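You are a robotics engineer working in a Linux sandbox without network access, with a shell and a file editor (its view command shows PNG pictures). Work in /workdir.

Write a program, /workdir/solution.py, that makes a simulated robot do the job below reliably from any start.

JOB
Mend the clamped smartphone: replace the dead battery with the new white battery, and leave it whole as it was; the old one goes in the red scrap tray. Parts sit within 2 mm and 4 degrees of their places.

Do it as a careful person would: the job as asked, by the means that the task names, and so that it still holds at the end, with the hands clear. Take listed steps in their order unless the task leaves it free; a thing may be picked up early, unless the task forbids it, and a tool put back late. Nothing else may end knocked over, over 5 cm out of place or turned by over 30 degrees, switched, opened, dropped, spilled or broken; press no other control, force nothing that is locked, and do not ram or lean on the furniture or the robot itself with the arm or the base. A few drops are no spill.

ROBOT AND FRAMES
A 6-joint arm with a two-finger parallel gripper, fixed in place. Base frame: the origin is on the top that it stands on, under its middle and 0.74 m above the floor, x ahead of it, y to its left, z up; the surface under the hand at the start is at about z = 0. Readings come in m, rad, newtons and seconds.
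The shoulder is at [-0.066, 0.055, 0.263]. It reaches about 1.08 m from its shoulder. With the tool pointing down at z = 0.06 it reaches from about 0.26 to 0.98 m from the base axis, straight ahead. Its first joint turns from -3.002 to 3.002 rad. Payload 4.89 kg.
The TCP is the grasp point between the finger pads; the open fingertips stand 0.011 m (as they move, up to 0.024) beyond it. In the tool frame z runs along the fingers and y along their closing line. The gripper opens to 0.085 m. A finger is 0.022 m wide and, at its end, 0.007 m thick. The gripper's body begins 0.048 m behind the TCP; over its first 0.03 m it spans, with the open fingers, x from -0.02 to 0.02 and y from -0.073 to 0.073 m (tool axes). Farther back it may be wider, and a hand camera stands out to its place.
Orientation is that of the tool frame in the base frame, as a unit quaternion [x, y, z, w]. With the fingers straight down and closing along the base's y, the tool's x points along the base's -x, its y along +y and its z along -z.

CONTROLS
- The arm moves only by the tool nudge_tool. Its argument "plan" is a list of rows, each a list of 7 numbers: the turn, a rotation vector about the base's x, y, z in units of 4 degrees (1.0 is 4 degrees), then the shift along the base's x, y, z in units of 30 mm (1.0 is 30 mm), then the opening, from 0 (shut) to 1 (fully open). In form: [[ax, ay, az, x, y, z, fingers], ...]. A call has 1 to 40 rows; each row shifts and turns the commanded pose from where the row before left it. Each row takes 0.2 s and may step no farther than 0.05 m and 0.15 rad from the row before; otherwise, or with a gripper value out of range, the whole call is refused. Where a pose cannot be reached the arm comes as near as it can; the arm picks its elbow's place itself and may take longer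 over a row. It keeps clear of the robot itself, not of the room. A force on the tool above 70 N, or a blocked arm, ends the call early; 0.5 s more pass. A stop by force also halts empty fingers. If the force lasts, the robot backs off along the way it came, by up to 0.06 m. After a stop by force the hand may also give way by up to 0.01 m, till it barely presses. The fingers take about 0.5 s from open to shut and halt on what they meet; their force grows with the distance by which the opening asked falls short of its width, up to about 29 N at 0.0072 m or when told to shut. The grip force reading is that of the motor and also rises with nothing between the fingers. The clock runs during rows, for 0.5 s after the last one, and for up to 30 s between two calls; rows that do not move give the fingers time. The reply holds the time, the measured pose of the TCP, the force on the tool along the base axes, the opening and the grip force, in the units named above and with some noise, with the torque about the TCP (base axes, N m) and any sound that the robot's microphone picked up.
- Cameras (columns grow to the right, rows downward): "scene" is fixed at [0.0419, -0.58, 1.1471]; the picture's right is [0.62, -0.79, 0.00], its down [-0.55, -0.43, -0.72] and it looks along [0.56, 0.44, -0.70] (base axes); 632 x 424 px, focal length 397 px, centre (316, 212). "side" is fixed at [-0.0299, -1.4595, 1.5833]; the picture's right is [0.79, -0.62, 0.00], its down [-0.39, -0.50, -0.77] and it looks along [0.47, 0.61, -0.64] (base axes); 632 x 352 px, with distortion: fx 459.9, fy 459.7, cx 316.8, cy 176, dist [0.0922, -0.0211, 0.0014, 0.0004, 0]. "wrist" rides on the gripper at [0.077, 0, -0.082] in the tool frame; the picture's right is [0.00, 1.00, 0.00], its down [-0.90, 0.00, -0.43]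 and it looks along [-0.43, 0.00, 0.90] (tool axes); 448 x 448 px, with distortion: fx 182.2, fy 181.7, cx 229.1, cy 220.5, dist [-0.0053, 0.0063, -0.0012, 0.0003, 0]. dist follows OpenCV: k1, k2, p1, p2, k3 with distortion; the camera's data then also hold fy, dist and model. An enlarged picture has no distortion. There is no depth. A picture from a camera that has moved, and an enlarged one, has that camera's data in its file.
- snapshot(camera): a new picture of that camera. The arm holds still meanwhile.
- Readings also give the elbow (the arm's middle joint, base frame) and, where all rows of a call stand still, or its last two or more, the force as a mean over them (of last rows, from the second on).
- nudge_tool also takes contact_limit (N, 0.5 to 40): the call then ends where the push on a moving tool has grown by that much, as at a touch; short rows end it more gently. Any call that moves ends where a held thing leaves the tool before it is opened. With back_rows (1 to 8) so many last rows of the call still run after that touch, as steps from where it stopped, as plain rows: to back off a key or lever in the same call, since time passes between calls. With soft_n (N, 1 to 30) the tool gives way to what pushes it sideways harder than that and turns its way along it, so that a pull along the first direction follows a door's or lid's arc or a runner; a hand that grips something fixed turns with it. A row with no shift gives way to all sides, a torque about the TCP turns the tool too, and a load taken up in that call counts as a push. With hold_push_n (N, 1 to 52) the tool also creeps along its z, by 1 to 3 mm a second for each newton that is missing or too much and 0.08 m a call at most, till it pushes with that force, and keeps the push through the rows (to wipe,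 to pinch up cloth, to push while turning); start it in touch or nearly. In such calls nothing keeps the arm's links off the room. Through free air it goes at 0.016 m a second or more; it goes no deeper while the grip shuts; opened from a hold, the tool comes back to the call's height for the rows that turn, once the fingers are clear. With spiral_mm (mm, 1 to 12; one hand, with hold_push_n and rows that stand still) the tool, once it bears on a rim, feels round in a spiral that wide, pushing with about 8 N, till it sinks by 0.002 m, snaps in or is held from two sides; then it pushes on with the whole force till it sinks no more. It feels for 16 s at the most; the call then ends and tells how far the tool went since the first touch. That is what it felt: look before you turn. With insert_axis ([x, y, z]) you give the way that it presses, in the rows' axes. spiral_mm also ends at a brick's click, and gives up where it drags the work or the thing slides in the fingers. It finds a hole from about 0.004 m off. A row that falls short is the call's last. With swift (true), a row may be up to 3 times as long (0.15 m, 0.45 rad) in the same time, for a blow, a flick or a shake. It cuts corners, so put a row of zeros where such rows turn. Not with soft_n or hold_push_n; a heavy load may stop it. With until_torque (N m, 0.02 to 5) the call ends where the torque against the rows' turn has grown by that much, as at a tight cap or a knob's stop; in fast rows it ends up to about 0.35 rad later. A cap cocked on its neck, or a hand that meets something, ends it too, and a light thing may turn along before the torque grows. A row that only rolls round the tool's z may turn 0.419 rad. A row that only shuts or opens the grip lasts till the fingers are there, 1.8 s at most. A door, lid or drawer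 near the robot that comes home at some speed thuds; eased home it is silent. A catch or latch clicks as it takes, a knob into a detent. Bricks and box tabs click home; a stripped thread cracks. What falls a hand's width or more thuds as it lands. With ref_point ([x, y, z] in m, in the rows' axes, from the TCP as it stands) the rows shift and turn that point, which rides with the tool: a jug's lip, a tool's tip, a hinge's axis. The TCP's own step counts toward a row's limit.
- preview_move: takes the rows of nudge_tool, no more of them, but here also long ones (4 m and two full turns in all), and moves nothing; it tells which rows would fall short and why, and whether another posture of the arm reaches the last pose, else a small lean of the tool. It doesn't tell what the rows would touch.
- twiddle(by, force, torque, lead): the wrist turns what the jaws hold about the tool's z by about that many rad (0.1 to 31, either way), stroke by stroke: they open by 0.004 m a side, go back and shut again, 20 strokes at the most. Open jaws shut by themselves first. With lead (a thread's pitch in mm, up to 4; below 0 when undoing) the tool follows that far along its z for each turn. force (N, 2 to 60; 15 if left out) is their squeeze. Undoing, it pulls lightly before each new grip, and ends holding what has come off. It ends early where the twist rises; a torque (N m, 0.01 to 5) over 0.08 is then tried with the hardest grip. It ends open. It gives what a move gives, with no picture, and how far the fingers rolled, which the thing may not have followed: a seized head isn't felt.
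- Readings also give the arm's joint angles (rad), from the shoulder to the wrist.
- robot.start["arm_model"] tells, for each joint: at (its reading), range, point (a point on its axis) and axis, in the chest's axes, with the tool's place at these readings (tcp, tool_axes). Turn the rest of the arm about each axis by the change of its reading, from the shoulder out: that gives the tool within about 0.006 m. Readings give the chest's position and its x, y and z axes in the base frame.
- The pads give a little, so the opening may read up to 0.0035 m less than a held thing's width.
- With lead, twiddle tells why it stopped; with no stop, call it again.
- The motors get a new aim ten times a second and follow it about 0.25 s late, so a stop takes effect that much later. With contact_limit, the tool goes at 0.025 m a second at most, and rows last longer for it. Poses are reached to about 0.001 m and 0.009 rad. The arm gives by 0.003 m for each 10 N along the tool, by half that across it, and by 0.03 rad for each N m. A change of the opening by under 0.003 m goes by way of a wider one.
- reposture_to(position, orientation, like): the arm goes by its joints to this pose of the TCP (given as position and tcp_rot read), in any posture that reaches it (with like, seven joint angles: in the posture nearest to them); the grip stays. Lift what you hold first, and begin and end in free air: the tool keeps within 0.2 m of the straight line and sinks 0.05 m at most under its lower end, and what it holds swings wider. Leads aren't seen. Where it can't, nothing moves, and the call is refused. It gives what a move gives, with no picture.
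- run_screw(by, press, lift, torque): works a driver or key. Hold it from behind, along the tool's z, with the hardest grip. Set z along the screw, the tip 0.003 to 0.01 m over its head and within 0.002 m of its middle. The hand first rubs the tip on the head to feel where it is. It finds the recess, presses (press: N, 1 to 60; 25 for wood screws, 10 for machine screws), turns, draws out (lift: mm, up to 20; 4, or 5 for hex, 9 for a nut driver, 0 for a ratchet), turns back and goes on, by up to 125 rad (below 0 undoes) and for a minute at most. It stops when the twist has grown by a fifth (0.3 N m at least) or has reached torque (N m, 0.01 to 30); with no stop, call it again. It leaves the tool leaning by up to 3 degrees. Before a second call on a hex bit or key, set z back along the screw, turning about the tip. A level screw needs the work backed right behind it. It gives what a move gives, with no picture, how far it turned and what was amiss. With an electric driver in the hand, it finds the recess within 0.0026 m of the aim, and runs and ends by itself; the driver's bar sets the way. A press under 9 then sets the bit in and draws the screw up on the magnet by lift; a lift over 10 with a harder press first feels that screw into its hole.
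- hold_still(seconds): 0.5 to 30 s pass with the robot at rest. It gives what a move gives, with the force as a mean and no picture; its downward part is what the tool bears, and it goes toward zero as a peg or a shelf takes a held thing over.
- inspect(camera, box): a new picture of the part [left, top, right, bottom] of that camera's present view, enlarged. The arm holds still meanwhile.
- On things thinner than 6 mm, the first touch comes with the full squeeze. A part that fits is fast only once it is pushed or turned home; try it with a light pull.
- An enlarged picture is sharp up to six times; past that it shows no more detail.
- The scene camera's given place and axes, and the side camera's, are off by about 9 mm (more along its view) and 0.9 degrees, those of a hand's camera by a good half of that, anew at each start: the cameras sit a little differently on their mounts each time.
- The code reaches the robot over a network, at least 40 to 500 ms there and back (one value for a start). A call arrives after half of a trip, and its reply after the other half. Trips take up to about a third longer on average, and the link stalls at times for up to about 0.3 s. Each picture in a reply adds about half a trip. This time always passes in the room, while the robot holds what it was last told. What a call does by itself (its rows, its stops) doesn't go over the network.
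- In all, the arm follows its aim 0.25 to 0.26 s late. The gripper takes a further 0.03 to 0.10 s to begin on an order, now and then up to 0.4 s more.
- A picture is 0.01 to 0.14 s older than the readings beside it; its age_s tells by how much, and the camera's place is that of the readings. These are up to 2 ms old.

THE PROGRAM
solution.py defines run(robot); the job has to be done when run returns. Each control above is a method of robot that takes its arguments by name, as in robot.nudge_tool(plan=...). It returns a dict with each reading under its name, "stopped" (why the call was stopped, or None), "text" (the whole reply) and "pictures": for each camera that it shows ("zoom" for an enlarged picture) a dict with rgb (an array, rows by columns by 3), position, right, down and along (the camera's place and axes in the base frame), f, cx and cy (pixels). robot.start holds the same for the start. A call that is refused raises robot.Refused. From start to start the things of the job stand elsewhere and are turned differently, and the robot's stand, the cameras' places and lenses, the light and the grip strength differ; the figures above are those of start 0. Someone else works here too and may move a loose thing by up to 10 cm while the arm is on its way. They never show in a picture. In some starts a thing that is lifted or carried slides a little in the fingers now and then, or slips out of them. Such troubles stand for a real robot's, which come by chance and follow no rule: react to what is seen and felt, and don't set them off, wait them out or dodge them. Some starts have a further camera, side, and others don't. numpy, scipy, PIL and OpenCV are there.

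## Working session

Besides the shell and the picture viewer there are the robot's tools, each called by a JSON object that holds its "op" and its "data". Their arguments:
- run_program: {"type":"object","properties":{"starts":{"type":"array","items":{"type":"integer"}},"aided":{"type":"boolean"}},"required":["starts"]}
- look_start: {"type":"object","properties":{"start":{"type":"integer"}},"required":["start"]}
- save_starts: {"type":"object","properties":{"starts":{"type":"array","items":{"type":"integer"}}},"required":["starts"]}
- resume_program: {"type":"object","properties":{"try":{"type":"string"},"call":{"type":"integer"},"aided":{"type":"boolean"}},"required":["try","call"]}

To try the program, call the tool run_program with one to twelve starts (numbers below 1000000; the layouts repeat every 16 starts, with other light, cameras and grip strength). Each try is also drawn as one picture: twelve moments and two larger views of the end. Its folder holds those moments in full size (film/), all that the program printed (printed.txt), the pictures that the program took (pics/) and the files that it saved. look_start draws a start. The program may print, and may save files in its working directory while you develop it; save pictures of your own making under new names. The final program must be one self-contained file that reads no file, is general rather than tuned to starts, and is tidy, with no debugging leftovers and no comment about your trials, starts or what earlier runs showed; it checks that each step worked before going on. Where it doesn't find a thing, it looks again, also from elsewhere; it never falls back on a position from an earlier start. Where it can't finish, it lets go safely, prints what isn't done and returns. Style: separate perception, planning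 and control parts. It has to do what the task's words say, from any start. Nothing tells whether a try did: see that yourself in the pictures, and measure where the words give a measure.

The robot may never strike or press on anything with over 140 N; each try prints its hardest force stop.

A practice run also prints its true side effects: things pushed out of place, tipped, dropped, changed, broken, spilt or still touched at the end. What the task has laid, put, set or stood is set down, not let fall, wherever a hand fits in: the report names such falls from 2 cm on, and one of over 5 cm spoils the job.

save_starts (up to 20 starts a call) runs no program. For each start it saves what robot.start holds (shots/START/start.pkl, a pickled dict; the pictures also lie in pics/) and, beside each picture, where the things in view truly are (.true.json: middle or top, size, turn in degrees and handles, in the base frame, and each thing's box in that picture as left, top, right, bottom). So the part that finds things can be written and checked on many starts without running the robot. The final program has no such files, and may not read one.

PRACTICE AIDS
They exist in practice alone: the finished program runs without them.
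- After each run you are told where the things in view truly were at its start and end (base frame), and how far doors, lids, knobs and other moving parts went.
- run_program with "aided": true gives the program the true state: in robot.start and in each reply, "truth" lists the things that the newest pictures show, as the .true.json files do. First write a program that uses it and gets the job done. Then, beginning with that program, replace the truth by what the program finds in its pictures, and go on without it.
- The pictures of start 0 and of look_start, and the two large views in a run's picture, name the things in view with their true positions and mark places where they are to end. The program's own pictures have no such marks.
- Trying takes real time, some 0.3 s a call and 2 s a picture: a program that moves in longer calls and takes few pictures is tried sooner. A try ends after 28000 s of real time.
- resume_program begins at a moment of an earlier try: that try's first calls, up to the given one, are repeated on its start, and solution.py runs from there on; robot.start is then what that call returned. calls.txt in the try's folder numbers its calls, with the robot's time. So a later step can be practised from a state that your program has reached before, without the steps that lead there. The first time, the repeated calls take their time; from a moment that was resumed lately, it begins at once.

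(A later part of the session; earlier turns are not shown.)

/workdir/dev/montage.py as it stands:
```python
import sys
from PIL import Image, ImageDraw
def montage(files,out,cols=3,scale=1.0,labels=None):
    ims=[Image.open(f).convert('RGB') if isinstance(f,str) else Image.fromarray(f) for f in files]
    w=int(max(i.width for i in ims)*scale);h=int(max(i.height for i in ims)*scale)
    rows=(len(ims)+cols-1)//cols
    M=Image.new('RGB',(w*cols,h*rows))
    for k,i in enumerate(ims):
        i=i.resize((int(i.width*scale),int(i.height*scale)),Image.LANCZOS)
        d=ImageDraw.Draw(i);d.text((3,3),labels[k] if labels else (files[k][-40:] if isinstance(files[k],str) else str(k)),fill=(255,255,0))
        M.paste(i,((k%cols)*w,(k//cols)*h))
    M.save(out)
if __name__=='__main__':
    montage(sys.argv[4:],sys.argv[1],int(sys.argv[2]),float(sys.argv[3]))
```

{"op": "run_program", "data": {"starts": [261,265,269,270,271,272,273,274,275,276,279,283], "aided": true}}

```text
start 261: the program ran to its end; ended at 557 s after 521 calls; force stops 0; side effects: none; picture: runs/056_start261/film.png
truly, at the start (base frame, m): white battery middle [0.198, -0.42, 0.017], turned -75.0 degrees; camera cover plate middle [0.228, -0.254, 0.032], turned -90.0 degrees; green back cover middle [0.18, -0.254, 0.036], turned -90.0 degrees; red scrap tray top [0.184, -0.56, 0.003], turned -88.0 degrees; red scrap tray middle [0.184, -0.56, 0.012], turned -88.0 degrees; battery rest middle [0.192, -0.422, 0.007], turned -75.0 degrees
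truly, at the end (base frame, m): white battery middle [0.175, -0.254, 0.028], turned -90.0 degrees; camera cover plate middle [0.228, -0.254, 0.032], turned -90.0 degrees; green back cover middle [0.18, -0.254, 0.036], turned -90.0 degrees; dead battery middle [0.182, -0.546, 0.007], turned -84.0 degrees; red scrap tray top [0.184, -0.56, 0.003], turned -88.0 degrees; battery rest middle [0.192, -0.422, 0.007], turned -75.0 degrees; red scrap tray middle [0.184, -0.56, 0.012], turned -88.0 degrees; leaflet middle [0.417, -0.296, 0.133], turned -95.0 degrees

start 265: the program ran to its end; ended at 503 s after 398 calls; force stops 0; side effects: none; picture: runs/056_start265/film.png
truly, at the start (base frame, m): white battery middle [0.403, 0.305, 0.017], turned -32.0 degrees; camera cover plate middle [0.254, 0.328, 0.032], turned 0.0 degrees; green back cover middle [0.254, 0.28, 0.036], turned 0.0 degrees; red scrap tray top [0.591, 0.336, 0.003], turned -26.0 degrees; battery rest middle [0.4, 0.299, 0.007], turned -32.0 degrees; red scrap tray middle [0.591, 0.336, 0.012], turned -26.0 degrees
truly, at the end (base frame, m): white battery middle [0.254, 0.275, 0.028], turned 0.0 degrees; camera cover plate middle [0.254, 0.328, 0.032], turned 0.0 degrees; green back cover middle [0.254, 0.28, 0.036], turned 0.0 degrees; dead battery middle [0.592, 0.337, 0.007], turned -26.0 degrees; red scrap tray top [0.591, 0.336, 0.003], turned -26.0 degrees; battery rest middle [0.4, 0.299, 0.007], turned -32.0 degrees; red scrap tray middle [0.591, 0.336, 0.012], turned -26.0 degrees; leaflet middle [0.181, 0.533, 0.133], turned 12.0 degrees

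start 269: the program ran to its end; ended at 164 s after 134 calls; force stops 0; side effects: none; picture: runs/056_start269/film.png
truly, at the start (base frame, m): white battery middle [0.559, 0.157, 0.017], turned -22.0 degrees; camera cover plate middle [0.404, 0.228, 0.032], turned 0.0 degrees; green back cover middle [0.404, 0.18, 0.036], turned 0.0 degrees; red scrap tray top [0.705, 0.235, 0.003], turned 5.0 degrees; battery rest middle [0.557, 0.151, 0.007], turned -22.0 degrees
truly, at the end (base frame, m): white battery middle [0.559, 0.157, 0.017], turned -22.0 degrees; camera cover plate middle [0.407, 0.044, 0.002], turned 13.0 degrees; green back cover middle [0.66, 0.059, 0.011], turned 0.0 degrees; dead battery middle [0.404, 0.175, 0.028], turned 0.0 degrees; red scrap tray top [0.705, 0.235, 0.003], turned 5.0 degrees; battery rest middle [0.557, 0.151, 0.007], turned -22.0 degrees; red scrap tray middle [0.705, 0.235, 0.012], turned 5.0 degrees; leaflet middle [0.491, 0.453, 0.133], turned 6.0 degrees
Stopped: the camera cover plate was not found. Not done: take off the camera cover plate; put the dead battery in the scrap tray; fit the new battery; fit the camera cover plate; fit the back cover; leave the dead battery in the scrap tray.

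start 270: the program ran to its end; ended at 824 s after 708 calls; force stops 0; side effects: none; picture: runs/056_start270/film.png
truly, at the start (base frame, m): white battery middle [0.219, -0.409, 0.017], turned -105.0 degrees; camera cover plate middle [0.228, -0.254, 0.032], turned -90.0 degrees; green back cover middle [0.18, -0.254, 0.036], turned -90.0 degrees; red scrap tray top [0.084, -0.546, 0.003], turned -90.0 degrees; leaflet middle [0.44, -0.169, 0.133], turned -88.0 degrees; amber tape roll middle [0.475, 0.166, 0.01], turned -90.0 degrees
truly, at the end (base frame, m): white battery middle [0.175, -0.254, 0.028], turned -90.0 degrees; camera cover plate middle [0.228, -0.254, 0.032], turned -90.0 degrees; green back cover middle [0.18, -0.254, 0.036], turned -90.0 degrees; dead battery middle [0.081, -0.545, 0.007], turned -90.0 degrees; red scrap tray top [0.084, -0.546, 0.003], turned -90.0 degrees; battery rest middle [0.213, -0.407, 0.007], turned -105.0 degrees; red scrap tray middle [0.084, -0.546, 0.012], turned -90.0 degrees; leaflet middle [0.44, -0.169, 0.133], turned -88.0 degrees

start 271: the program ran to its end; ended at 515 s after 417 calls; force stops 1, the hardest at 70 N; side effects: none; picture: runs/056_start271/film.png
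truly, at the start (base frame, m): white battery middle [0.48, 0.334, 0.017], turned 20.0 degrees; camera cover plate middle [0.354, 0.328, 0.032], turned 0.0 degrees; green back cover middle [0.354, 0.28, 0.036], turned 0.0 degrees; red scrap tray top [0.521, 0.154, 0.003], turned 6.0 degrees; leaflet middle [0.485, 0.528, 0.133], turned 2.0 degrees; battery rest middle [0.482, 0.328, 0.007], turned 20.0 degrees; red scrap tray middle [0.521, 0.154, 0.012], turned 6.0 degrees
truly, at the end (base frame, m): white battery middle [0.354, 0.275, 0.028], turned 0.0 degrees; camera cover plate middle [0.354, 0.328, 0.032], turned 1.0 degrees; green back cover middle [0.354, 0.28, 0.036], turned 0.0 degrees; dead battery middle [0.522, 0.155, 0.007], turned 7.0 degrees; red scrap tray top [0.521, 0.154, 0.003], turned 6.0 degrees; red scrap tray middle [0.521, 0.154, 0.012], turned 6.0 degrees; battery rest middle [0.482, 0.328, 0.007], turned 20.0 degrees; leaflet middle [0.485, 0.528, 0.133], turned 2.0 degrees

start 272: the program ran to its end; ended at 675 s after 509 calls; force stops 0; side effects: none; picture: runs/056_start272/film.png
truly, at the start (base frame, m): white battery middle [0.557, 0.326, 0.017], turned -16.0 degrees; camera cover plate middle [0.404, 0.328, 0.032], turned 0.0 degrees; green back cover middle [0.404, 0.28, 0.036], turned 0.0 degrees; red scrap tray top [0.73, 0.222, 0.003], turned -32.0 degrees; battery rest middle [0.555, 0.32, 0.007], turned -16.0 degrees; red scrap tray middle [0.73, 0.222, 0.012], turned -32.0 degrees; leaflet middle [0.304, 0.515, 0.133], turned 8.0 degrees
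truly, at the end (base frame, m): white battery middle [0.404, 0.275, 0.028], turned 0.0 degrees; camera cover plate middle [0.404, 0.328, 0.032], turned 1.0 degrees; green back cover middle [0.404, 0.28, 0.036], turned 0.0 degrees; dead battery middle [0.731, 0.223, 0.007], turned -32.0 degrees; red scrap tray top [0.73, 0.222, 0.003], turned -32.0 degrees; battery rest middle [0.555, 0.32, 0.007], turned -16.0 degrees; red scrap tray middle [0.73, 0.222, 0.012], turned -32.0 degrees; leaflet middle [0.304, 0.515, 0.133], turned 8.0 degrees

start 273: the program ran to its end; ended at 735 s after 516 calls; force stops 0; side effects: none; picture: runs/056_start273/film.png
truly, at the start (base frame, m): white battery middle [0.555, 0.198, 0.017], turned 34.0 degrees; camera cover plate middle [0.404, 0.228, 0.032], turned 0.0 degrees; green back cover middle [0.404, 0.18, 0.036], turned 0.0 degrees; red scrap tray top [0.703, 0.288, 0.003], turned -2.0 degrees; battery rest middle [0.559, 0.193, 0.007], turned 34.0 degrees; red scrap tray middle [0.703, 0.288, 0.012], turned -2.0 degrees; leaflet middle [0.337, 0.415, 0.133], turned 10.0 degrees
truly, at the end (base frame, m): white battery middle [0.404, 0.175, 0.028], turned 0.0 degrees; camera cover plate middle [0.404, 0.228, 0.032], turned 0.0 degrees; green back cover middle [0.404, 0.18, 0.036], turned 0.0 degrees; dead battery middle [0.703, 0.288, 0.007], turned -2.0 degrees; red scrap tray top [0.703, 0.288, 0.003], turned -2.0 degrees; battery rest middle [0.559, 0.193, 0.007], turned 34.0 degrees; red scrap tray middle [0.703, 0.288, 0.012], turned -2.0 degrees; leaflet middle [0.337, 0.415, 0.133], turned 10.0 degrees

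start 274: the program ran to its end; ended at 701 s after 609 calls; force stops 0; side effects: none; picture: runs/056_start274/film.png
truly, at the start (base frame, m): white battery middle [0.524, 0.296, 0.017], turned -3.0 degrees; camera cover plate middle [0.353, 0.328, 0.032], turned 0.0 degrees; green back cover middle [0.353, 0.28, 0.036], turned 0.0 degrees; red scrap tray top [0.672, 0.334, 0.003], turned 12.0 degrees; battery rest middle [0.523, 0.289, 0.007], turned -3.0 degrees; red scrap tray middle [0.672, 0.334, 0.012], turned 12.0 degrees
truly, at the end (base frame, m): white battery middle [0.353, 0.275, 0.028], turned 0.0 degrees; camera cover plate middle [0.353, 0.328, 0.032], turned 1.0 degrees; green back cover middle [0.353, 0.28, 0.036], turned 0.0 degrees; dead battery middle [0.673, 0.334, 0.007], turned 12.0 degrees; red scrap tray top [0.672, 0.334, 0.003], turned 12.0 degrees; battery rest middle [0.523, 0.288, 0.007], turned -3.0 degrees; red scrap tray middle [0.672, 0.334, 0.012], turned 12.0 degrees; leaflet middle [0.257, 0.53, 0.133], turned -7.0 degrees

start 275: the program ran to its end; ended at 616 s after 489 calls; force stops 0; side effects: none; picture: runs/056_start275/film.png
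truly, at the start (base frame, m): white battery middle [0.476, 0.334, 0.017], turned -4.0 degrees; camera cover plate middle [0.354, 0.328, 0.032], turned 0.0 degrees; green back cover middle [0.354, 0.28, 0.036], turned 0.0 degrees; red scrap tray top [0.625, 0.219, 0.003], turned 2.0 degrees; red scrap tray middle [0.625, 0.219, 0.012], turned 2.0 degrees; battery rest middle [0.476, 0.328, 0.007], turned -4.0 degrees
truly, at the end (base frame, m): white battery middle [0.354, 0.275, 0.028], turned 0.0 degrees; camera cover plate middle [0.354, 0.328, 0.032], turned 0.0 degrees; green back cover middle [0.354, 0.28, 0.036], turned 0.0 degrees; dead battery middle [0.624, 0.221, 0.007], turned 2.0 degrees; red scrap tray top [0.625, 0.219, 0.003], turned 2.0 degrees; battery rest middle [0.476, 0.328, 0.007], turned -3.0 degrees; red scrap tray middle [0.625, 0.219, 0.012], turned 2.0 degrees; leaflet middle [0.428, 0.526, 0.133], turned -3.0 degrees

start 276: the program ran to its end; ended at 572 s after 465 calls; force stops 0; side effects: none; picture: runs/056_start276/film.png
truly, at the start (base frame, m): white battery middle [0.468, 0.296, 0.017], turned 13.0 degrees; camera cover plate middle [0.304, 0.328, 0.032], turned 0.0 degrees; green back cover middle [0.304, 0.28, 0.036], turned 0.0 degrees; red scrap tray top [0.62, 0.227, 0.003], turned 15.0 degrees; leaflet middle [0.239, 0.519, 0.133], turned 11.0 degrees; battery rest middle [0.469, 0.29, 0.007], turned 13.0 degrees
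truly, at the end (base frame, m): white battery middle [0.462, 0.295, 0.017], turned 9.0 degrees; camera cover plate middle [0.526, 0.103, 0.004], turned 0.0 degrees; green back cover middle [0.424, 0.142, 0.011], turned -3.0 degrees; dead battery middle [0.397, 0.285, 0.003], turned 0.0 degrees; red scrap tray top [0.62, 0.227, 0.003], turned 15.0 degrees; battery rest middle [0.47, 0.29, 0.007], turned 10.0 degrees; red scrap tray middle [0.62, 0.227, 0.012], turned 15.0 degrees; leaflet middle [0.239, 0.519, 0.133], turned 11.0 degrees
Stopped: the dead battery could not be laid down. Not done: put the dead battery in the scrap tray; fit the new battery; fit the camera cover plate; fit the back cover; leave the dead battery in the scrap tray.

start 279: the program ran to its end; ended at 635 s after 468 calls; force stops 0; side effects: none; picture: runs/056_start279/film.png
truly, at the start (base frame, m): white battery middle [0.411, 0.277, 0.017], turned -14.0 degrees; camera cover plate middle [0.254, 0.328, 0.032], turned 0.0 degrees; green back cover middle [0.254, 0.28, 0.036], turned 0.0 degrees; red scrap tray top [0.56, 0.203, 0.003], turned -20.0 degrees; red scrap tray middle [0.56, 0.203, 0.012], turned -20.0 degrees; battery rest middle [0.41, 0.271, 0.007], turned -14.0 degrees
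truly, at the end (base frame, m): white battery middle [0.732, 0.288, 0.003], turned -1.0 degrees; camera cover plate middle [0.479, 0.088, 0.003], turned 0.0 degrees; green back cover middle [0.383, 0.12, 0.011], turned 0.0 degrees; dead battery middle [0.561, 0.202, 0.007], turned -20.0 degrees; red scrap tray top [0.56, 0.203, 0.003], turned -20.0 degrees; battery rest middle [0.41, 0.271, 0.007], turned -14.0 degrees; red scrap tray middle [0.56, 0.203, 0.012], turned -20.0 degrees; leaflet middle [0.313, 0.531, 0.133], turned -10.0 degrees
Stopped: no attempt to fit the new battery worked. Not done: fit the new battery; fit the camera cover plate; fit the back cover; leave the dead battery in the scrap tray.

start 283: the program ran to its end; ended at 1045 s after 801 calls; force stops 0; side effects: none; picture: runs/056_start283/film.png
truly, at the start (base frame, m): white battery middle [0.556, 0.263, 0.017], turned -7.0 degrees; camera cover plate middle [0.404, 0.278, 0.032], turned 0.0 degrees; green back cover middle [0.404, 0.23, 0.036], turned 0.0 degrees; red scrap tray top [0.723, 0.231, 0.003], turned -7.0 degrees
truly, at the end (base frame, m): white battery middle [0.511, 0.253, 0.005], turned 0.0 degrees; camera cover plate middle [0.402, 0.051, 0.004], turned 0.0 degrees; green back cover middle [0.525, 0.111, 0.011], turned 7.0 degrees; dead battery middle [0.724, 0.23, 0.007], turned -7.0 degrees; red scrap tray top [0.723, 0.231, 0.003], turned -7.0 degrees; battery rest middle [0.562, 0.257, 0.007], turned -6.0 degrees; red scrap tray middle [0.723, 0.231, 0.012], turned -7.0 degrees; leaflet middle [0.459, 0.497, 0.133], turned -4.0 degrees
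Finding the phone: the hand camera does not show the phone.
Stopped: the new battery could not be laid down. Not done: fit the new battery; fit the camera cover plate; fit the back cover; leave the dead battery in the scrap tray.
```

```bash
cd /workdir; cat > dev/st.sh <<'EOF'
#!/bin/bash
for f in /workdir/runs/$(printf %03d $1)_start*/; do echo "== $(basename $f) $(grep -c '^Done' $f/log.txt) done: $(grep -E '^Trouble|^Stopped|^Finding|come loose|way out|passed its' $f/log.txt | sed 's/Trouble with the //; s/the fingers //; s/FORCED DROP at/DROP/; s/ battery//; s/camera cover //; s/back //; s/it slipped out of the fingers/slip/; s/ something on the way down//; s/did not close on it/noclose/; s/it is no longer where it was/moved/' | cut -c1-60 | uniq -c | sed 's/^ *1 //; s/^ *//' | tr '\n' '|')"; done 2>/dev/null
EOF
chmod +x dev/st.sh; dev/st.sh 56
```

```text
== 056_start261 7 done: cover: DROP [229.  -7.].|dead: DROP [203.  -2.].|dead: slip.|plate: DROP [50. 15.].|cover: moved.|cover: DROP [278. -40.].|
== 056_start265 7 done: dead: DROP [160.  17.].|new: DROP [52.  1.].|
== 056_start269 1 done: plate: DROP [ -18. -132.].|Stopped: the plate was not found. Not done: take off the cam|
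== 056_start270 7 done: cover: DROP [99. -6.].|cover: a move was stopped (out of reach).|plate: DROP [219.  37.].|dead: DROP [ 46. -23.].|new: DROP [68.  8.].|plate: DROP [95. 47.].|cover: moved.|
== 056_start271 7 done: plate: DROP [-145.   43.].|new: DROP [70. 22.].|[281.1] [  31.43 -162.02   20.2 ] yaw 0.51 tilt [ 0.08|plate: DROP [-38.  48.].|
== 056_start272 7 done: cover: DROP [ 89. -96.].|plate: slip.|dead: DROP [ 68. -23.].|new: DROP [22. -4.].|plate: moved.|cover: DROP [ 12. -16.].|
== 056_start273 7 done: dead: DROP [63. 14.].|new: DROP [18. -9.].|new: slip.|new: noclose.|cover: DROP [ 64. -29.].|
== 056_start274 7 done: cover: DROP [ 32. -44.].|dead: DROP [64.  1.].|new: DROP [109.   2.].|new: noclose.|2 new: met.|new: it does not go into its seat.|new: DROP [ 37. -59.].|plate: DROP [178. -84.].|plate: slip.|
== 056_start275 7 done: cover: DROP [106. -98.].|plate: DROP [-108.   58.].|dead: DROP [ 80. -28.].|new: DROP [82. 29.].|cover: DROP [361.  -8.].|
== 056_start276 2 done: plate: DROP [ 57. -28.].|dead: DROP [125. -30.].|5 dead: met.|2 dead: slip.|way out [ 1.24 39.98  0.  ]|dead: moved.|dead: met.|dead: slip.|Stopped: the dead could not be laid down. Not done: put the |
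== 056_start279 3 done: dead: DROP [ 71. -28.].|2 dead: slip.|new: DROP [ 16. -11.].|31 new: it cannot be seen in the fingers.|Stopped: no attempt to fit the new worked. Not done: fit the|
== 056_start283 3 done: Finding the phone: the hand camera does not show the phone.|dead: DROP [133.  -8.].|2 dead: met.|dead: slip.|dead: met.|2 dead: noclose.|dead: met.|way out [-0.56 40.    0.  ]|3 dead: met.|dead: noclose.|dead: met.|dead: slip.|dead: met.|way out [-0.73 39.99  0.  ]|dead: a move was stopped (stopped in row 15: the force on th|3 dead: met.|new: DROP [71.  7.].|Stopped: the new could not be laid down. Not done: fit the n|
```

```bash
cd /workdir; F='s/sight //; s/ battery//; s/camera cover //'; echo 269; tail -14 runs/056_start269/log.txt | sed "$F" | cut -c1-150; echo 276; tail -26 runs/056_start276/log.txt | sed "$F"| cut -c1-150; echo 279; awk '/new battery: FORCED/{f=1} f' runs/056_start279/log.txt | head -30 | sed "$F"| cut -c1-150; echo 283; tail -28 runs/056_start283/log.txt | sed "$F" | cut -c1-150
```

```text
269
    search v26 plate n4 r0.25: q 0.70 [164.51 -15.86  27.18] yaw -20.36 tilt [4.9  2.52]
    search v27 plate n3 r0.02: q 0.62 [158.33 -22.65  28.44] yaw -21.49 tilt [7.3 3.1]
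    plate: NONE
    search v28 plate n4 r0.25: q 0.72 [146.14 -18.9   38.07] yaw 158.21 tilt [ 1.55 -5.71]
    search v29 plate n3 r0.02: q 0.61 [157.01 -35.42  35.69] yaw 68.17 tilt [-2.91 -9.68]
    plate: NONE
    search v30 plate n4 r0.25: q 0.68 [ 25.09 -77.94  46.88] yaw 90.03 tilt [ 0.7  -3.82]
    search v31 plate n3 r0.02: q 0.44 [ 13.28 -93.16  65.06] yaw 88.57 tilt [-1.42 -4.18]
    plate: NONE
    search v32 plate n4 r0.25: q 0.59 [279.47 210.7    7.89] yaw -170.33 tilt [ 2.22 -0.85]
    search v33 plate n3 r0.02: q 0.30 [281.25 215.66   6.96] yaw 177.07 tilt [ 1.25 -3.47]
    plate: NONE
Stopped: the plate was not found. Not done: take off the camera cover plate; put the dead in the scrap tray; fit the new battery; fit the camera cover
  withdraw  t=159.0 call=132 cpu=40
276
    grip [-3.  0. -4.] -90 misses 11
    spots [array([ 306., -200.])]
    dead: v70 q 0.98 [94.25  0.05  4.37] yaw 0.45 tilt [-0.34 -0.21] TRUE [0.398, 0.286, 0.003] 0.0 tilt 0
    feel short -0.3 lateral [0.55 0.82] F [ 0.14 -0.2   0.85]
    fingers 69 -> 71.6 ff 6.0 F [ 0.17 -0.63  4.8 ] z 16.9
    fingers 62 -> 71.6 ff 33.7 F [-0.11 -0.22  1.06] z 16.9
    dead: v71 q 0.98 [95.08  1.19 49.75] yaw 0.08 tilt [-0.22  6.33] TRUE [0.399, 0.287, 0.047] 0.0 tilt 6
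    held [-0.16 -1.09 -3.36] [  4.77   5.38 -89.89] ff 33.9
  park  t=528.3 call=445 cpu=23
    dead: v72 q 0.98 [ 307.71 -200.87   46.41] yaw -0.12 tilt [0.   0.36] TRUE [0.611, 0.085, 0.045] 0.0 tilt 0
    held [-0.15 -1.09 -3.37] [  4.95   5.37 -89.81] ff 33.9
      [539.3] [ 303.56 -201.4    20.7 ] yaw -90.01 tilt [ 0.11 -6.64] F [-0.3 -0.8 -0.5] T [-0.01, 0.0, 0.0] o 0.0716  stopped in row 24: the force on
    feel short 11.3 lateral [-0.67  1.15] F [-0.3 -0.8 -0.5]
    dead: v73 q 0.98 [ 305.93 -199.8    47.64] yaw -0.10 tilt [-0.16 -0.09] TRUE [0.61, 0.086, 0.046] 0.0 tilt 0
    held [-0.14 -1.09 -3.38] [  4.96   5.36 -89.81] ff 33.8
    dead: v74 q 0.98 [94.11 -0.11 46.78] yaw 0.43 tilt [ 0.02 -0.29] TRUE [0.397, 0.286, 0.045] 0.0 tilt 0
    held [-0.23 -1.09 -3.23] [  4.76   5.52 -89.87] ff 33.7
      [553.0] [88.69 -2.26 21.1 ] yaw -90.01 tilt [ 0.46 -6.75] F [-0.8  0.2  0.5] T [-0.03, 0.04, 0.0] o 0.0716  stopped in row 23: the force on the 
    feel short 12.3 lateral [1.6  0.19] F [-0.8  0.2  0.5]
    dead: v75 q 0.98 [92.76 -1.16 49.  ] yaw 0.10 tilt [0.34 4.3 ] TRUE [0.397, 0.285, 0.047] 0.0 tilt 4
    held [-0.31 -1.47 -5.56] [  8.6    8.89 -89.8 ] ff 32.1
Stopped: the dead could not be laid down. Not done: put the dead battery in the scrap tray; fit the new battery; fit the plate; fit the back cover; le
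  withdraw  t=555.8 call=459 cpu=23
      [563.9] [89.69 -1.56 21.  ] yaw -90.01 tilt [ 0.46 -6.75] F [-0.4  0.6  0.7] T [-0.01, -0.02, 0.0] o 0.0707  stopped in row 37: the force on the
    feel short 14.5 lateral [-0.08  2.33] F [-0.4  0.6  0.7]
    fingers 81 -> 81.9 ff 0.0 F [0.11 0.41 0.07] z 21.0
279
Trouble with the new: FORCED DROP at [ 16. -11.].
  recover  t=428.5 call=310 cpu=19
    fingers 67 -> 67.1 ff 0.1 F [ 0.04  0.2  -0.06] z 62.6
  locate new t=432.0 call=312 cpu=19
    search v56 new n3 r0.02: q 0.29 [ 11.21 -20.12  37.51] yaw 89.79 tilt [-0.51  5.1 ]
    new: NONE
    search v57 new n4 r0.14: q 0.85 [ 67.31 -10.18  10.91] yaw 12.04 tilt [10.42 -0.19]
    new: v58 q 0.92 [67.27 -9.65 10.54] yaw 11.94 tilt [ 9.92 -0.27] TRUE [0.32, 0.276, 0.009] 12.0 tilt 10
  pick new t=442.2 call=322 cpu=22
    grip [-3.  0. -4.] -90 misses 0
    spots [array([476.,   0.]), array([508.,  52.]), array([396.,  52.])]
    new: v59 q 0.97 [67.72 -9.56 10.47] yaw 11.87 tilt [9.74 0.1 ] TRUE [0.32, 0.276, 0.009] 12.0 tilt 10
    feel short -0.2 lateral [0.24 1.04] F [-0.23  0.2  -0.23]
    fingers 69 -> 71.0 ff 7.4 F [-0.18  0.21  0.67] z 22.6
    fingers 62 -> 71.0 ff 39.8 F [0.27 0.19 0.95] z 22.8
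    search v60 new n3 r0.02: q 0.39 [78.49 -6.76 50.92] yaw 10.65 tilt [10.68  2.57]
    new: NONE
Trouble with the new: it cannot be seen in the fingers.
  recover  t=469.6 call=342 cpu=23
  park  t=472.6 call=343 cpu=23
    search v61 new n3 r0.02: q 0.39 [486.34   1.3   47.64] yaw -1.88 tilt [1.29 1.93]
    new: NONE
Trouble with the new: it cannot be seen in the fingers.
  recover  t=478.4 call=346 cpu=25
  park  t=481.5 call=347 cpu=25
    search v62 new n3 r0.02: q 0.39 [486.01   1.03  48.36] yaw -1.91 tilt [2.04 2.39]
    new: NONE
Trouble with the new: it cannot be seen in the fingers.
  recover  t=483.2 call=350 cpu=26
  park  t=486.3 call=351 cpu=26
283
    held [-0.72 -1.24 -4.79] [  7.08   7.15 -90.15] ff 37.0
      [987.5] [ 245.85 -165.85   22.4 ] yaw -90.37 tilt [ 0.08 -9.14] F [-0.7  0.6 -0.3] T [0.0, -0.02, -0.01] o 0.0711  stopped in row 20: the force 
    feel short 14.6 lateral [-0.86  0.18] F [-0.7  0.6 -0.3]
    new: v133 q 0.98 [ 249.67 -163.39   47.62] yaw -0.01 tilt [-0.   -0.17] TRUE [0.654, 0.073, 0.045] 0.0 tilt 0
    held [-0.73 -1.24 -4.77] [  7.07   7.15 -90.16] ff 37.1
    new: v134 q 0.98 [ 221.27 -218.08   47.1 ] yaw -0.00 tilt [-0.01 -0.2 ] TRUE [0.625, 0.018, 0.045] 0.0 tilt 0
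    held [-0.75 -1.24 -4.75] [  7.04   7.14 -90.17] ff 36.9
      [998.9] [ 216.12 -221.44   22.6 ] yaw -90.37 tilt [ 0.08 -9.14] F [0.  0.4 1. ] T [0.01, 0.0, 0.03] o 0.0711  stopped in row 19: the force on th
    feel short 14.7 lateral [0.83 0.6 ] F [0.  0.4 1. ]
    new: v135 q 0.97 [ 220.07 -219.67   46.11] yaw -0.02 tilt [ 0.01 -0.18] TRUE [0.624, 0.017, 0.044] 0.0 tilt 0
    held [-0.75 -1.25 -4.76] [  7.07   7.14 -90.14] ff 37.0
    new: v136 q 0.98 [ 303.41 -138.17   47.13] yaw -0.04 tilt [-0.24  0.24] TRUE [0.707, 0.098, 0.045] 0.0 tilt 0
    held [-0.73 -1.24 -4.78] [  7.08   7.17 -90.13] ff 37.0
      [1011.0] [ 302.36 -139.88   22.3 ] yaw -90.37 tilt [-0.03 -8.8 ] F [-0.2  0.3  0.9] T [-0.03, 0.0, -0.02] o 0.0711  stopped in row 21: the force
    feel short 14.2 lateral [-1.37  2.12] F [-0.2  0.3  0.9]
    new: v137 q 0.98 [ 306.4  -138.77   47.32] yaw -0.04 tilt [-0.1   0.25] TRUE [0.711, 0.097, 0.045] 0.0 tilt 0
    held [-0.73 -1.24 -4.78] [  7.08   7.18 -90.12] ff 37.0
    new: v138 q 0.95 [104.35  17.12  49.27] yaw 0.47 tilt [-5.41 -0.43] TRUE [0.509, 0.253, 0.047] 0.0 tilt 5
    held [-0.79 -1.23 -4.73] [  6.95   7.11 -90.15] ff 37.2
      [1024.6] [102.23  15.81  23.4 ] yaw -89.45 tilt [-5.44 -8.92] F [-0.4  0.9  0.3] T [0.03, -0.01, -0.05] o 0.0711  stopped in row 21: the force o
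    feel short 13.9 lateral [-2.35  2.29] F [-0.4  0.9  0.3]
    new: v139 q 0.95 [106.28  16.56  50.06] yaw 0.51 tilt [-5.57  0.08] TRUE [0.51, 0.253, 0.048] 0.0 tilt 6
    held [-0.8  -1.23 -4.71] [  6.99   7.12 -90.16] ff 36.3
Stopped: the new could not be laid down. Not done: fit the new battery; fit the plate; fit the back cover; leave the dead battery in the scrap tray.
  withdraw  t=1027.5 call=795 cpu=51
      [1035.7] [102.33  16.11  23.2 ] yaw -89.45 tilt [-5.44 -8.92] F [-0.2 -0.8  0. ] T [-0.05, 0.02, -0.01] o 0.0711  stopped in row 35: the force o
    feel short 16.1 lateral [-2.1   3.35] F [-0.2 -0.8  0. ]
    fingers 81 -> 81.7 ff 0.0 F [ 0.23  0.14 -0.03] z 23.2
```

```bash
cd /workdir; awk '/FORCED/{f=1} f' runs/056_start269/log.txt | head -9 | cut -c1-160; python3 dev/sv.py 56_279 59 60 61; cp /tmp/m.png /tmp/m1.png; python3 dev/sv.py 56_269 21 22;  cp /tmp/m.png /tmp/m2.png; python3 dev/sv.py 56_276 70 71 72 75
```

```text
Trouble with the camera cover plate: FORCED DROP at [ -18. -132.].
  recover  t=91.4 call=87 cpu=5
    fingers 27 -> 26.8 ff 0.1 F [0.05 0.18 0.12] z 69.7
  locate camera cover plate t=94.5 call=89 cpu=5
    search v20 camera cover plate n3 r0.02: q 0.35 [  -9.16 -140.24   44.42] yaw -79.11 tilt [3.56 5.16]
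    sight camera cover plate: NONE
    search v21 camera cover plate n4 r0.14: q 0.58 [ -4.36 -43.61  32.6 ] yaw 84.41 tilt [-9.06 -2.96]
    search v22 camera cover plate n3 r0.02: q 0.46 [-12.4  -38.52  24.25] yaw 86.53 tilt [-15.23  -4.16]
    sight camera cover plate: NONE
```

View /tmp/m1.png

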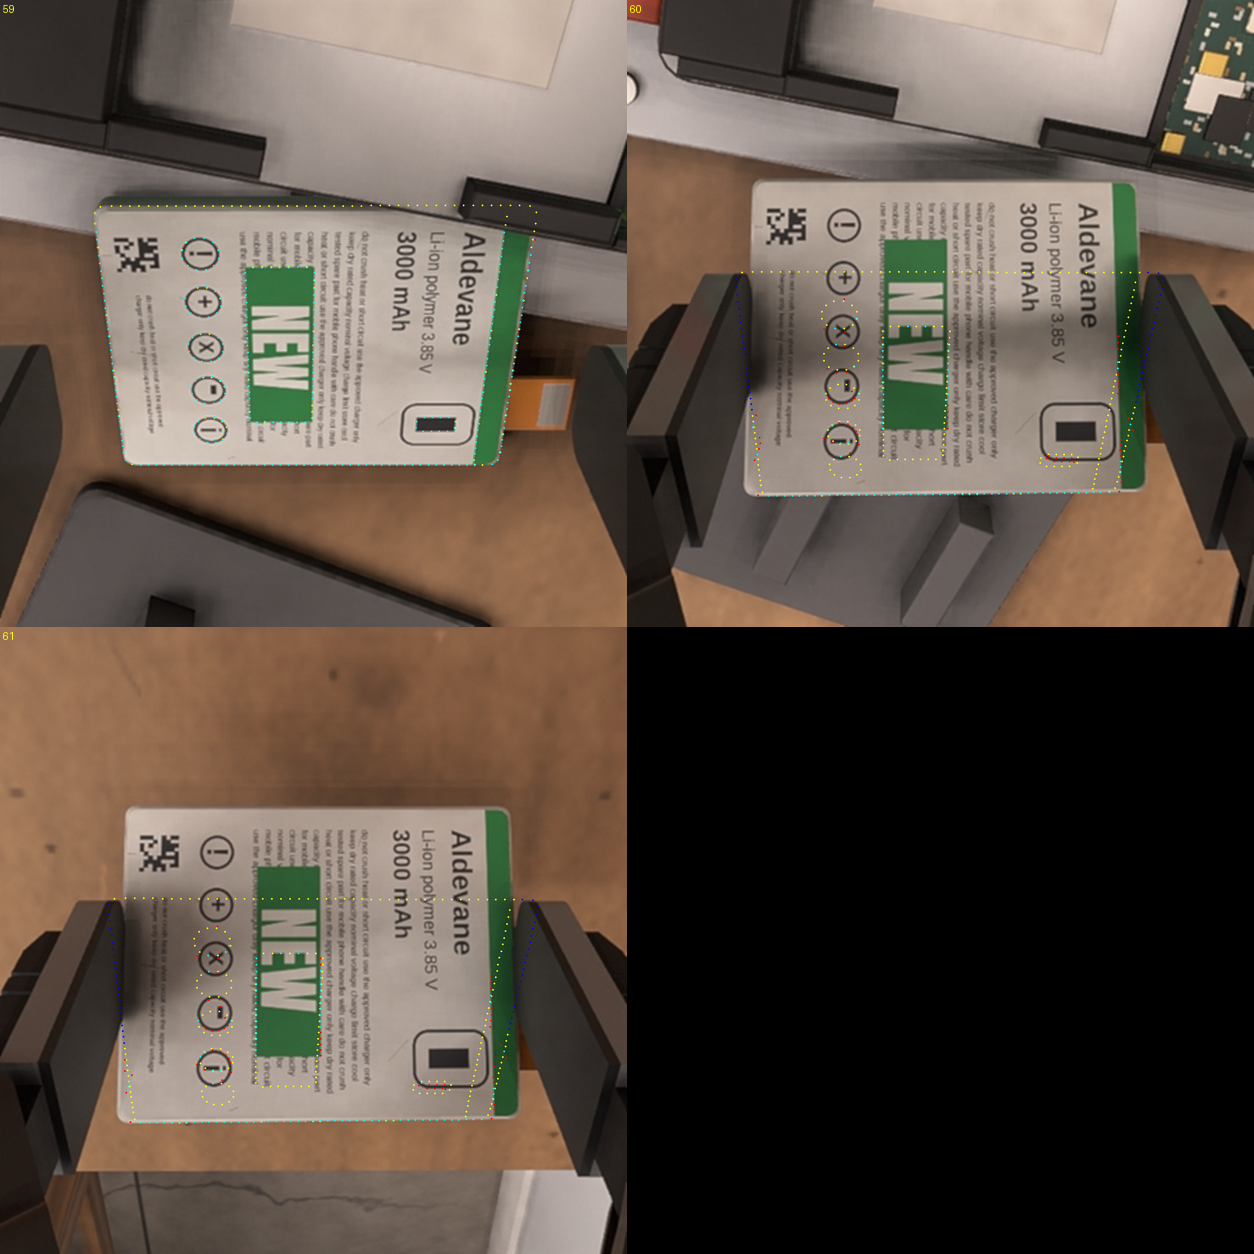

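View /tmp/m2.png

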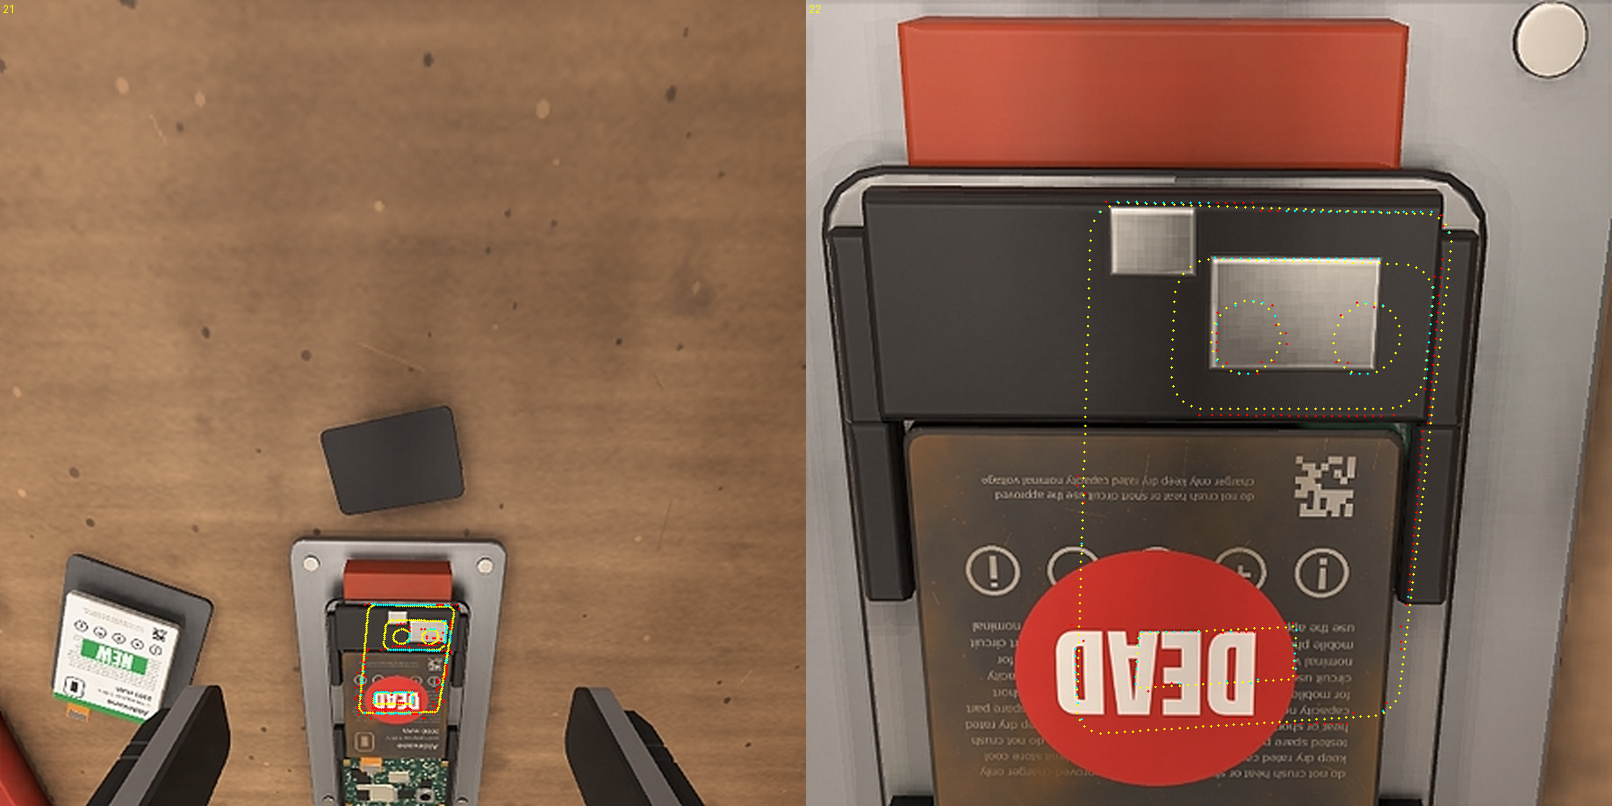

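```bash
cd /workdir; grep -B9 -A6 "passed its" runs/056_start271/log.txt | cut -c1-200; head -12 runs/056_start283/log.txt | cut -c1-150; grep -h -B3 -A1 "passed its" runs/036_start*/log.txt | cut -c1-200
```

```text
    fingers 81 -> 81.2 ff 0.0 F [-0.35  0.04 -0.14] z 17.1
  locate new battery t=255.9 call=212 cpu=16
    sight new battery: v40 q 1.00 [  31.72 -162.46    4.27] yaw 0.37 tilt [-0.28 -0.44] TRUE [0.386, 0.123, 0.003] 0.0 tilt 0
  pick new battery t=261.3 call=216 cpu=16
    grip [ 0.  0. -4.] 0 misses 0
    spots [array([ 304., -164.]), array([404.,   0.])]
    sight new battery: v41 q 0.88 [  31.7  -161.83    4.28] yaw 0.38 tilt [-0.19 -0.36] TRUE [0.386, 0.123, 0.003] 0.0 tilt 0
    feel short -0.3 lateral [0.29 0.07] F [0.22 0.03 0.18]
    fingers 53 -> 55.6 ff 13.0 F [-0.89  0.18  2.8 ] z 20.2
      [281.1] [  31.43 -162.02   20.2 ] yaw 0.51 tilt [ 0.08 -0.08] F [-0.96  0.25  7.13] T [-0.03, 0.09, 0.0] o 0.0551  stopped in row 3: the force on the tool passed its limit at  
    fingers 46 -> 55.1 ff 40.7 F [-0.96  0.25  7.13] z 20.2
    sight new battery: v42 q 0.90 [  31.74 -161.26   47.58] yaw 0.45 tilt [-0.12 -0.32] TRUE [0.386, 0.124, 0.046] 0.0 tilt 0
    held [ 0.22 -0.38 -0.25] [-0.43  0.06  0.09] ff 40.0
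  seat  t=284.4 call=234 cpu=16
    sight new battery: v43 q 0.93 [ -0.65 -10.58  47.58] yaw -0.21 tilt [-0.23  0.23] TRUE [0.354, 0.275, 0.046] 0.0 tilt 0
    held [ 0.19 -0.32 -0.36] [-0.27  0.18  0.21] ff 40.0
    search v1 back cover n1 r0.06: q 0.96 [404.71 200.56  30.81] yaw 0.35 tilt [0. 0.]
    search v2 back cover n1 r0.1: q 0.55 [ 2.79 31.2  28.56] yaw -0.26 tilt [0. 0.]
Finding the phone: the hand camera does not show the phone.
    search v3 back cover n1 r0.06: q 0.45 [ 46.35 333.67  17.45] yaw -12.89 tilt [0. 0.]
    search v4 back cover n1 r0.06: q 0.44 [ 0.64 31.5  27.72] yaw -0.36 tilt [0. 0.]
    search v5 back cover n1 r0.06: q 0.31 [185.37 291.72  15.27] yaw -12.95 tilt [0. 0.]
    search v6 back cover n1 r0.06: q 0.24 [-60.72 361.27  23.9 ] yaw -5.20 tilt [0. 0.]
    search v7 back cover n1 r0.06: q 0.26 [ 89.94 248.31  31.51] yaw 138.07 tilt [0. 0.]
    search v8 back cover n1 r0.06: q 0.19 [141.24 230.48   8.98] yaw -104.82 tilt [0. 0.]
    search v9 back cover n1 r0.06: q 0.24 [ 0.06  0.51 29.94] yaw 0.14 tilt [0. 0.]
    search v10 back cover n1 r0.06: q 0.19 [-94.79 188.78  29.87] yaw -38.52 tilt [0. 0.]
    search v11 back cover n1 r0.06: q 0.90 [19.83 59.49 16.15] yaw 0.08 tilt [0. 0.]
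    lean -6.0
    sight dead battery: v27 q 1.00 [ -0.28 -11.13  30.11] yaw 0.03 tilt [-0.1  -0.34] 
    feel short 0.5 lateral [ 0.1  -0.62] F [-0.12  0.06 -0.24]
      [125.6] [ 0.23 -8.96 46.6 ] yaw 0.06 tilt [0.34 5.95] F [-0.4  -0.48 -1.25] T [0.0, 0.03, 0.0] o 0.055 ['pop'] stopped in row 1: the force on the tool passed its limit at  
    fingers 46 -> 55.0 ff 18.0 F [-0.4  -0.48 -1.25] z 46.6
```

```bash
cd /workdir; python3 dev/sv.py 56_283 1 2 4 11
```

```text
(no output)
```

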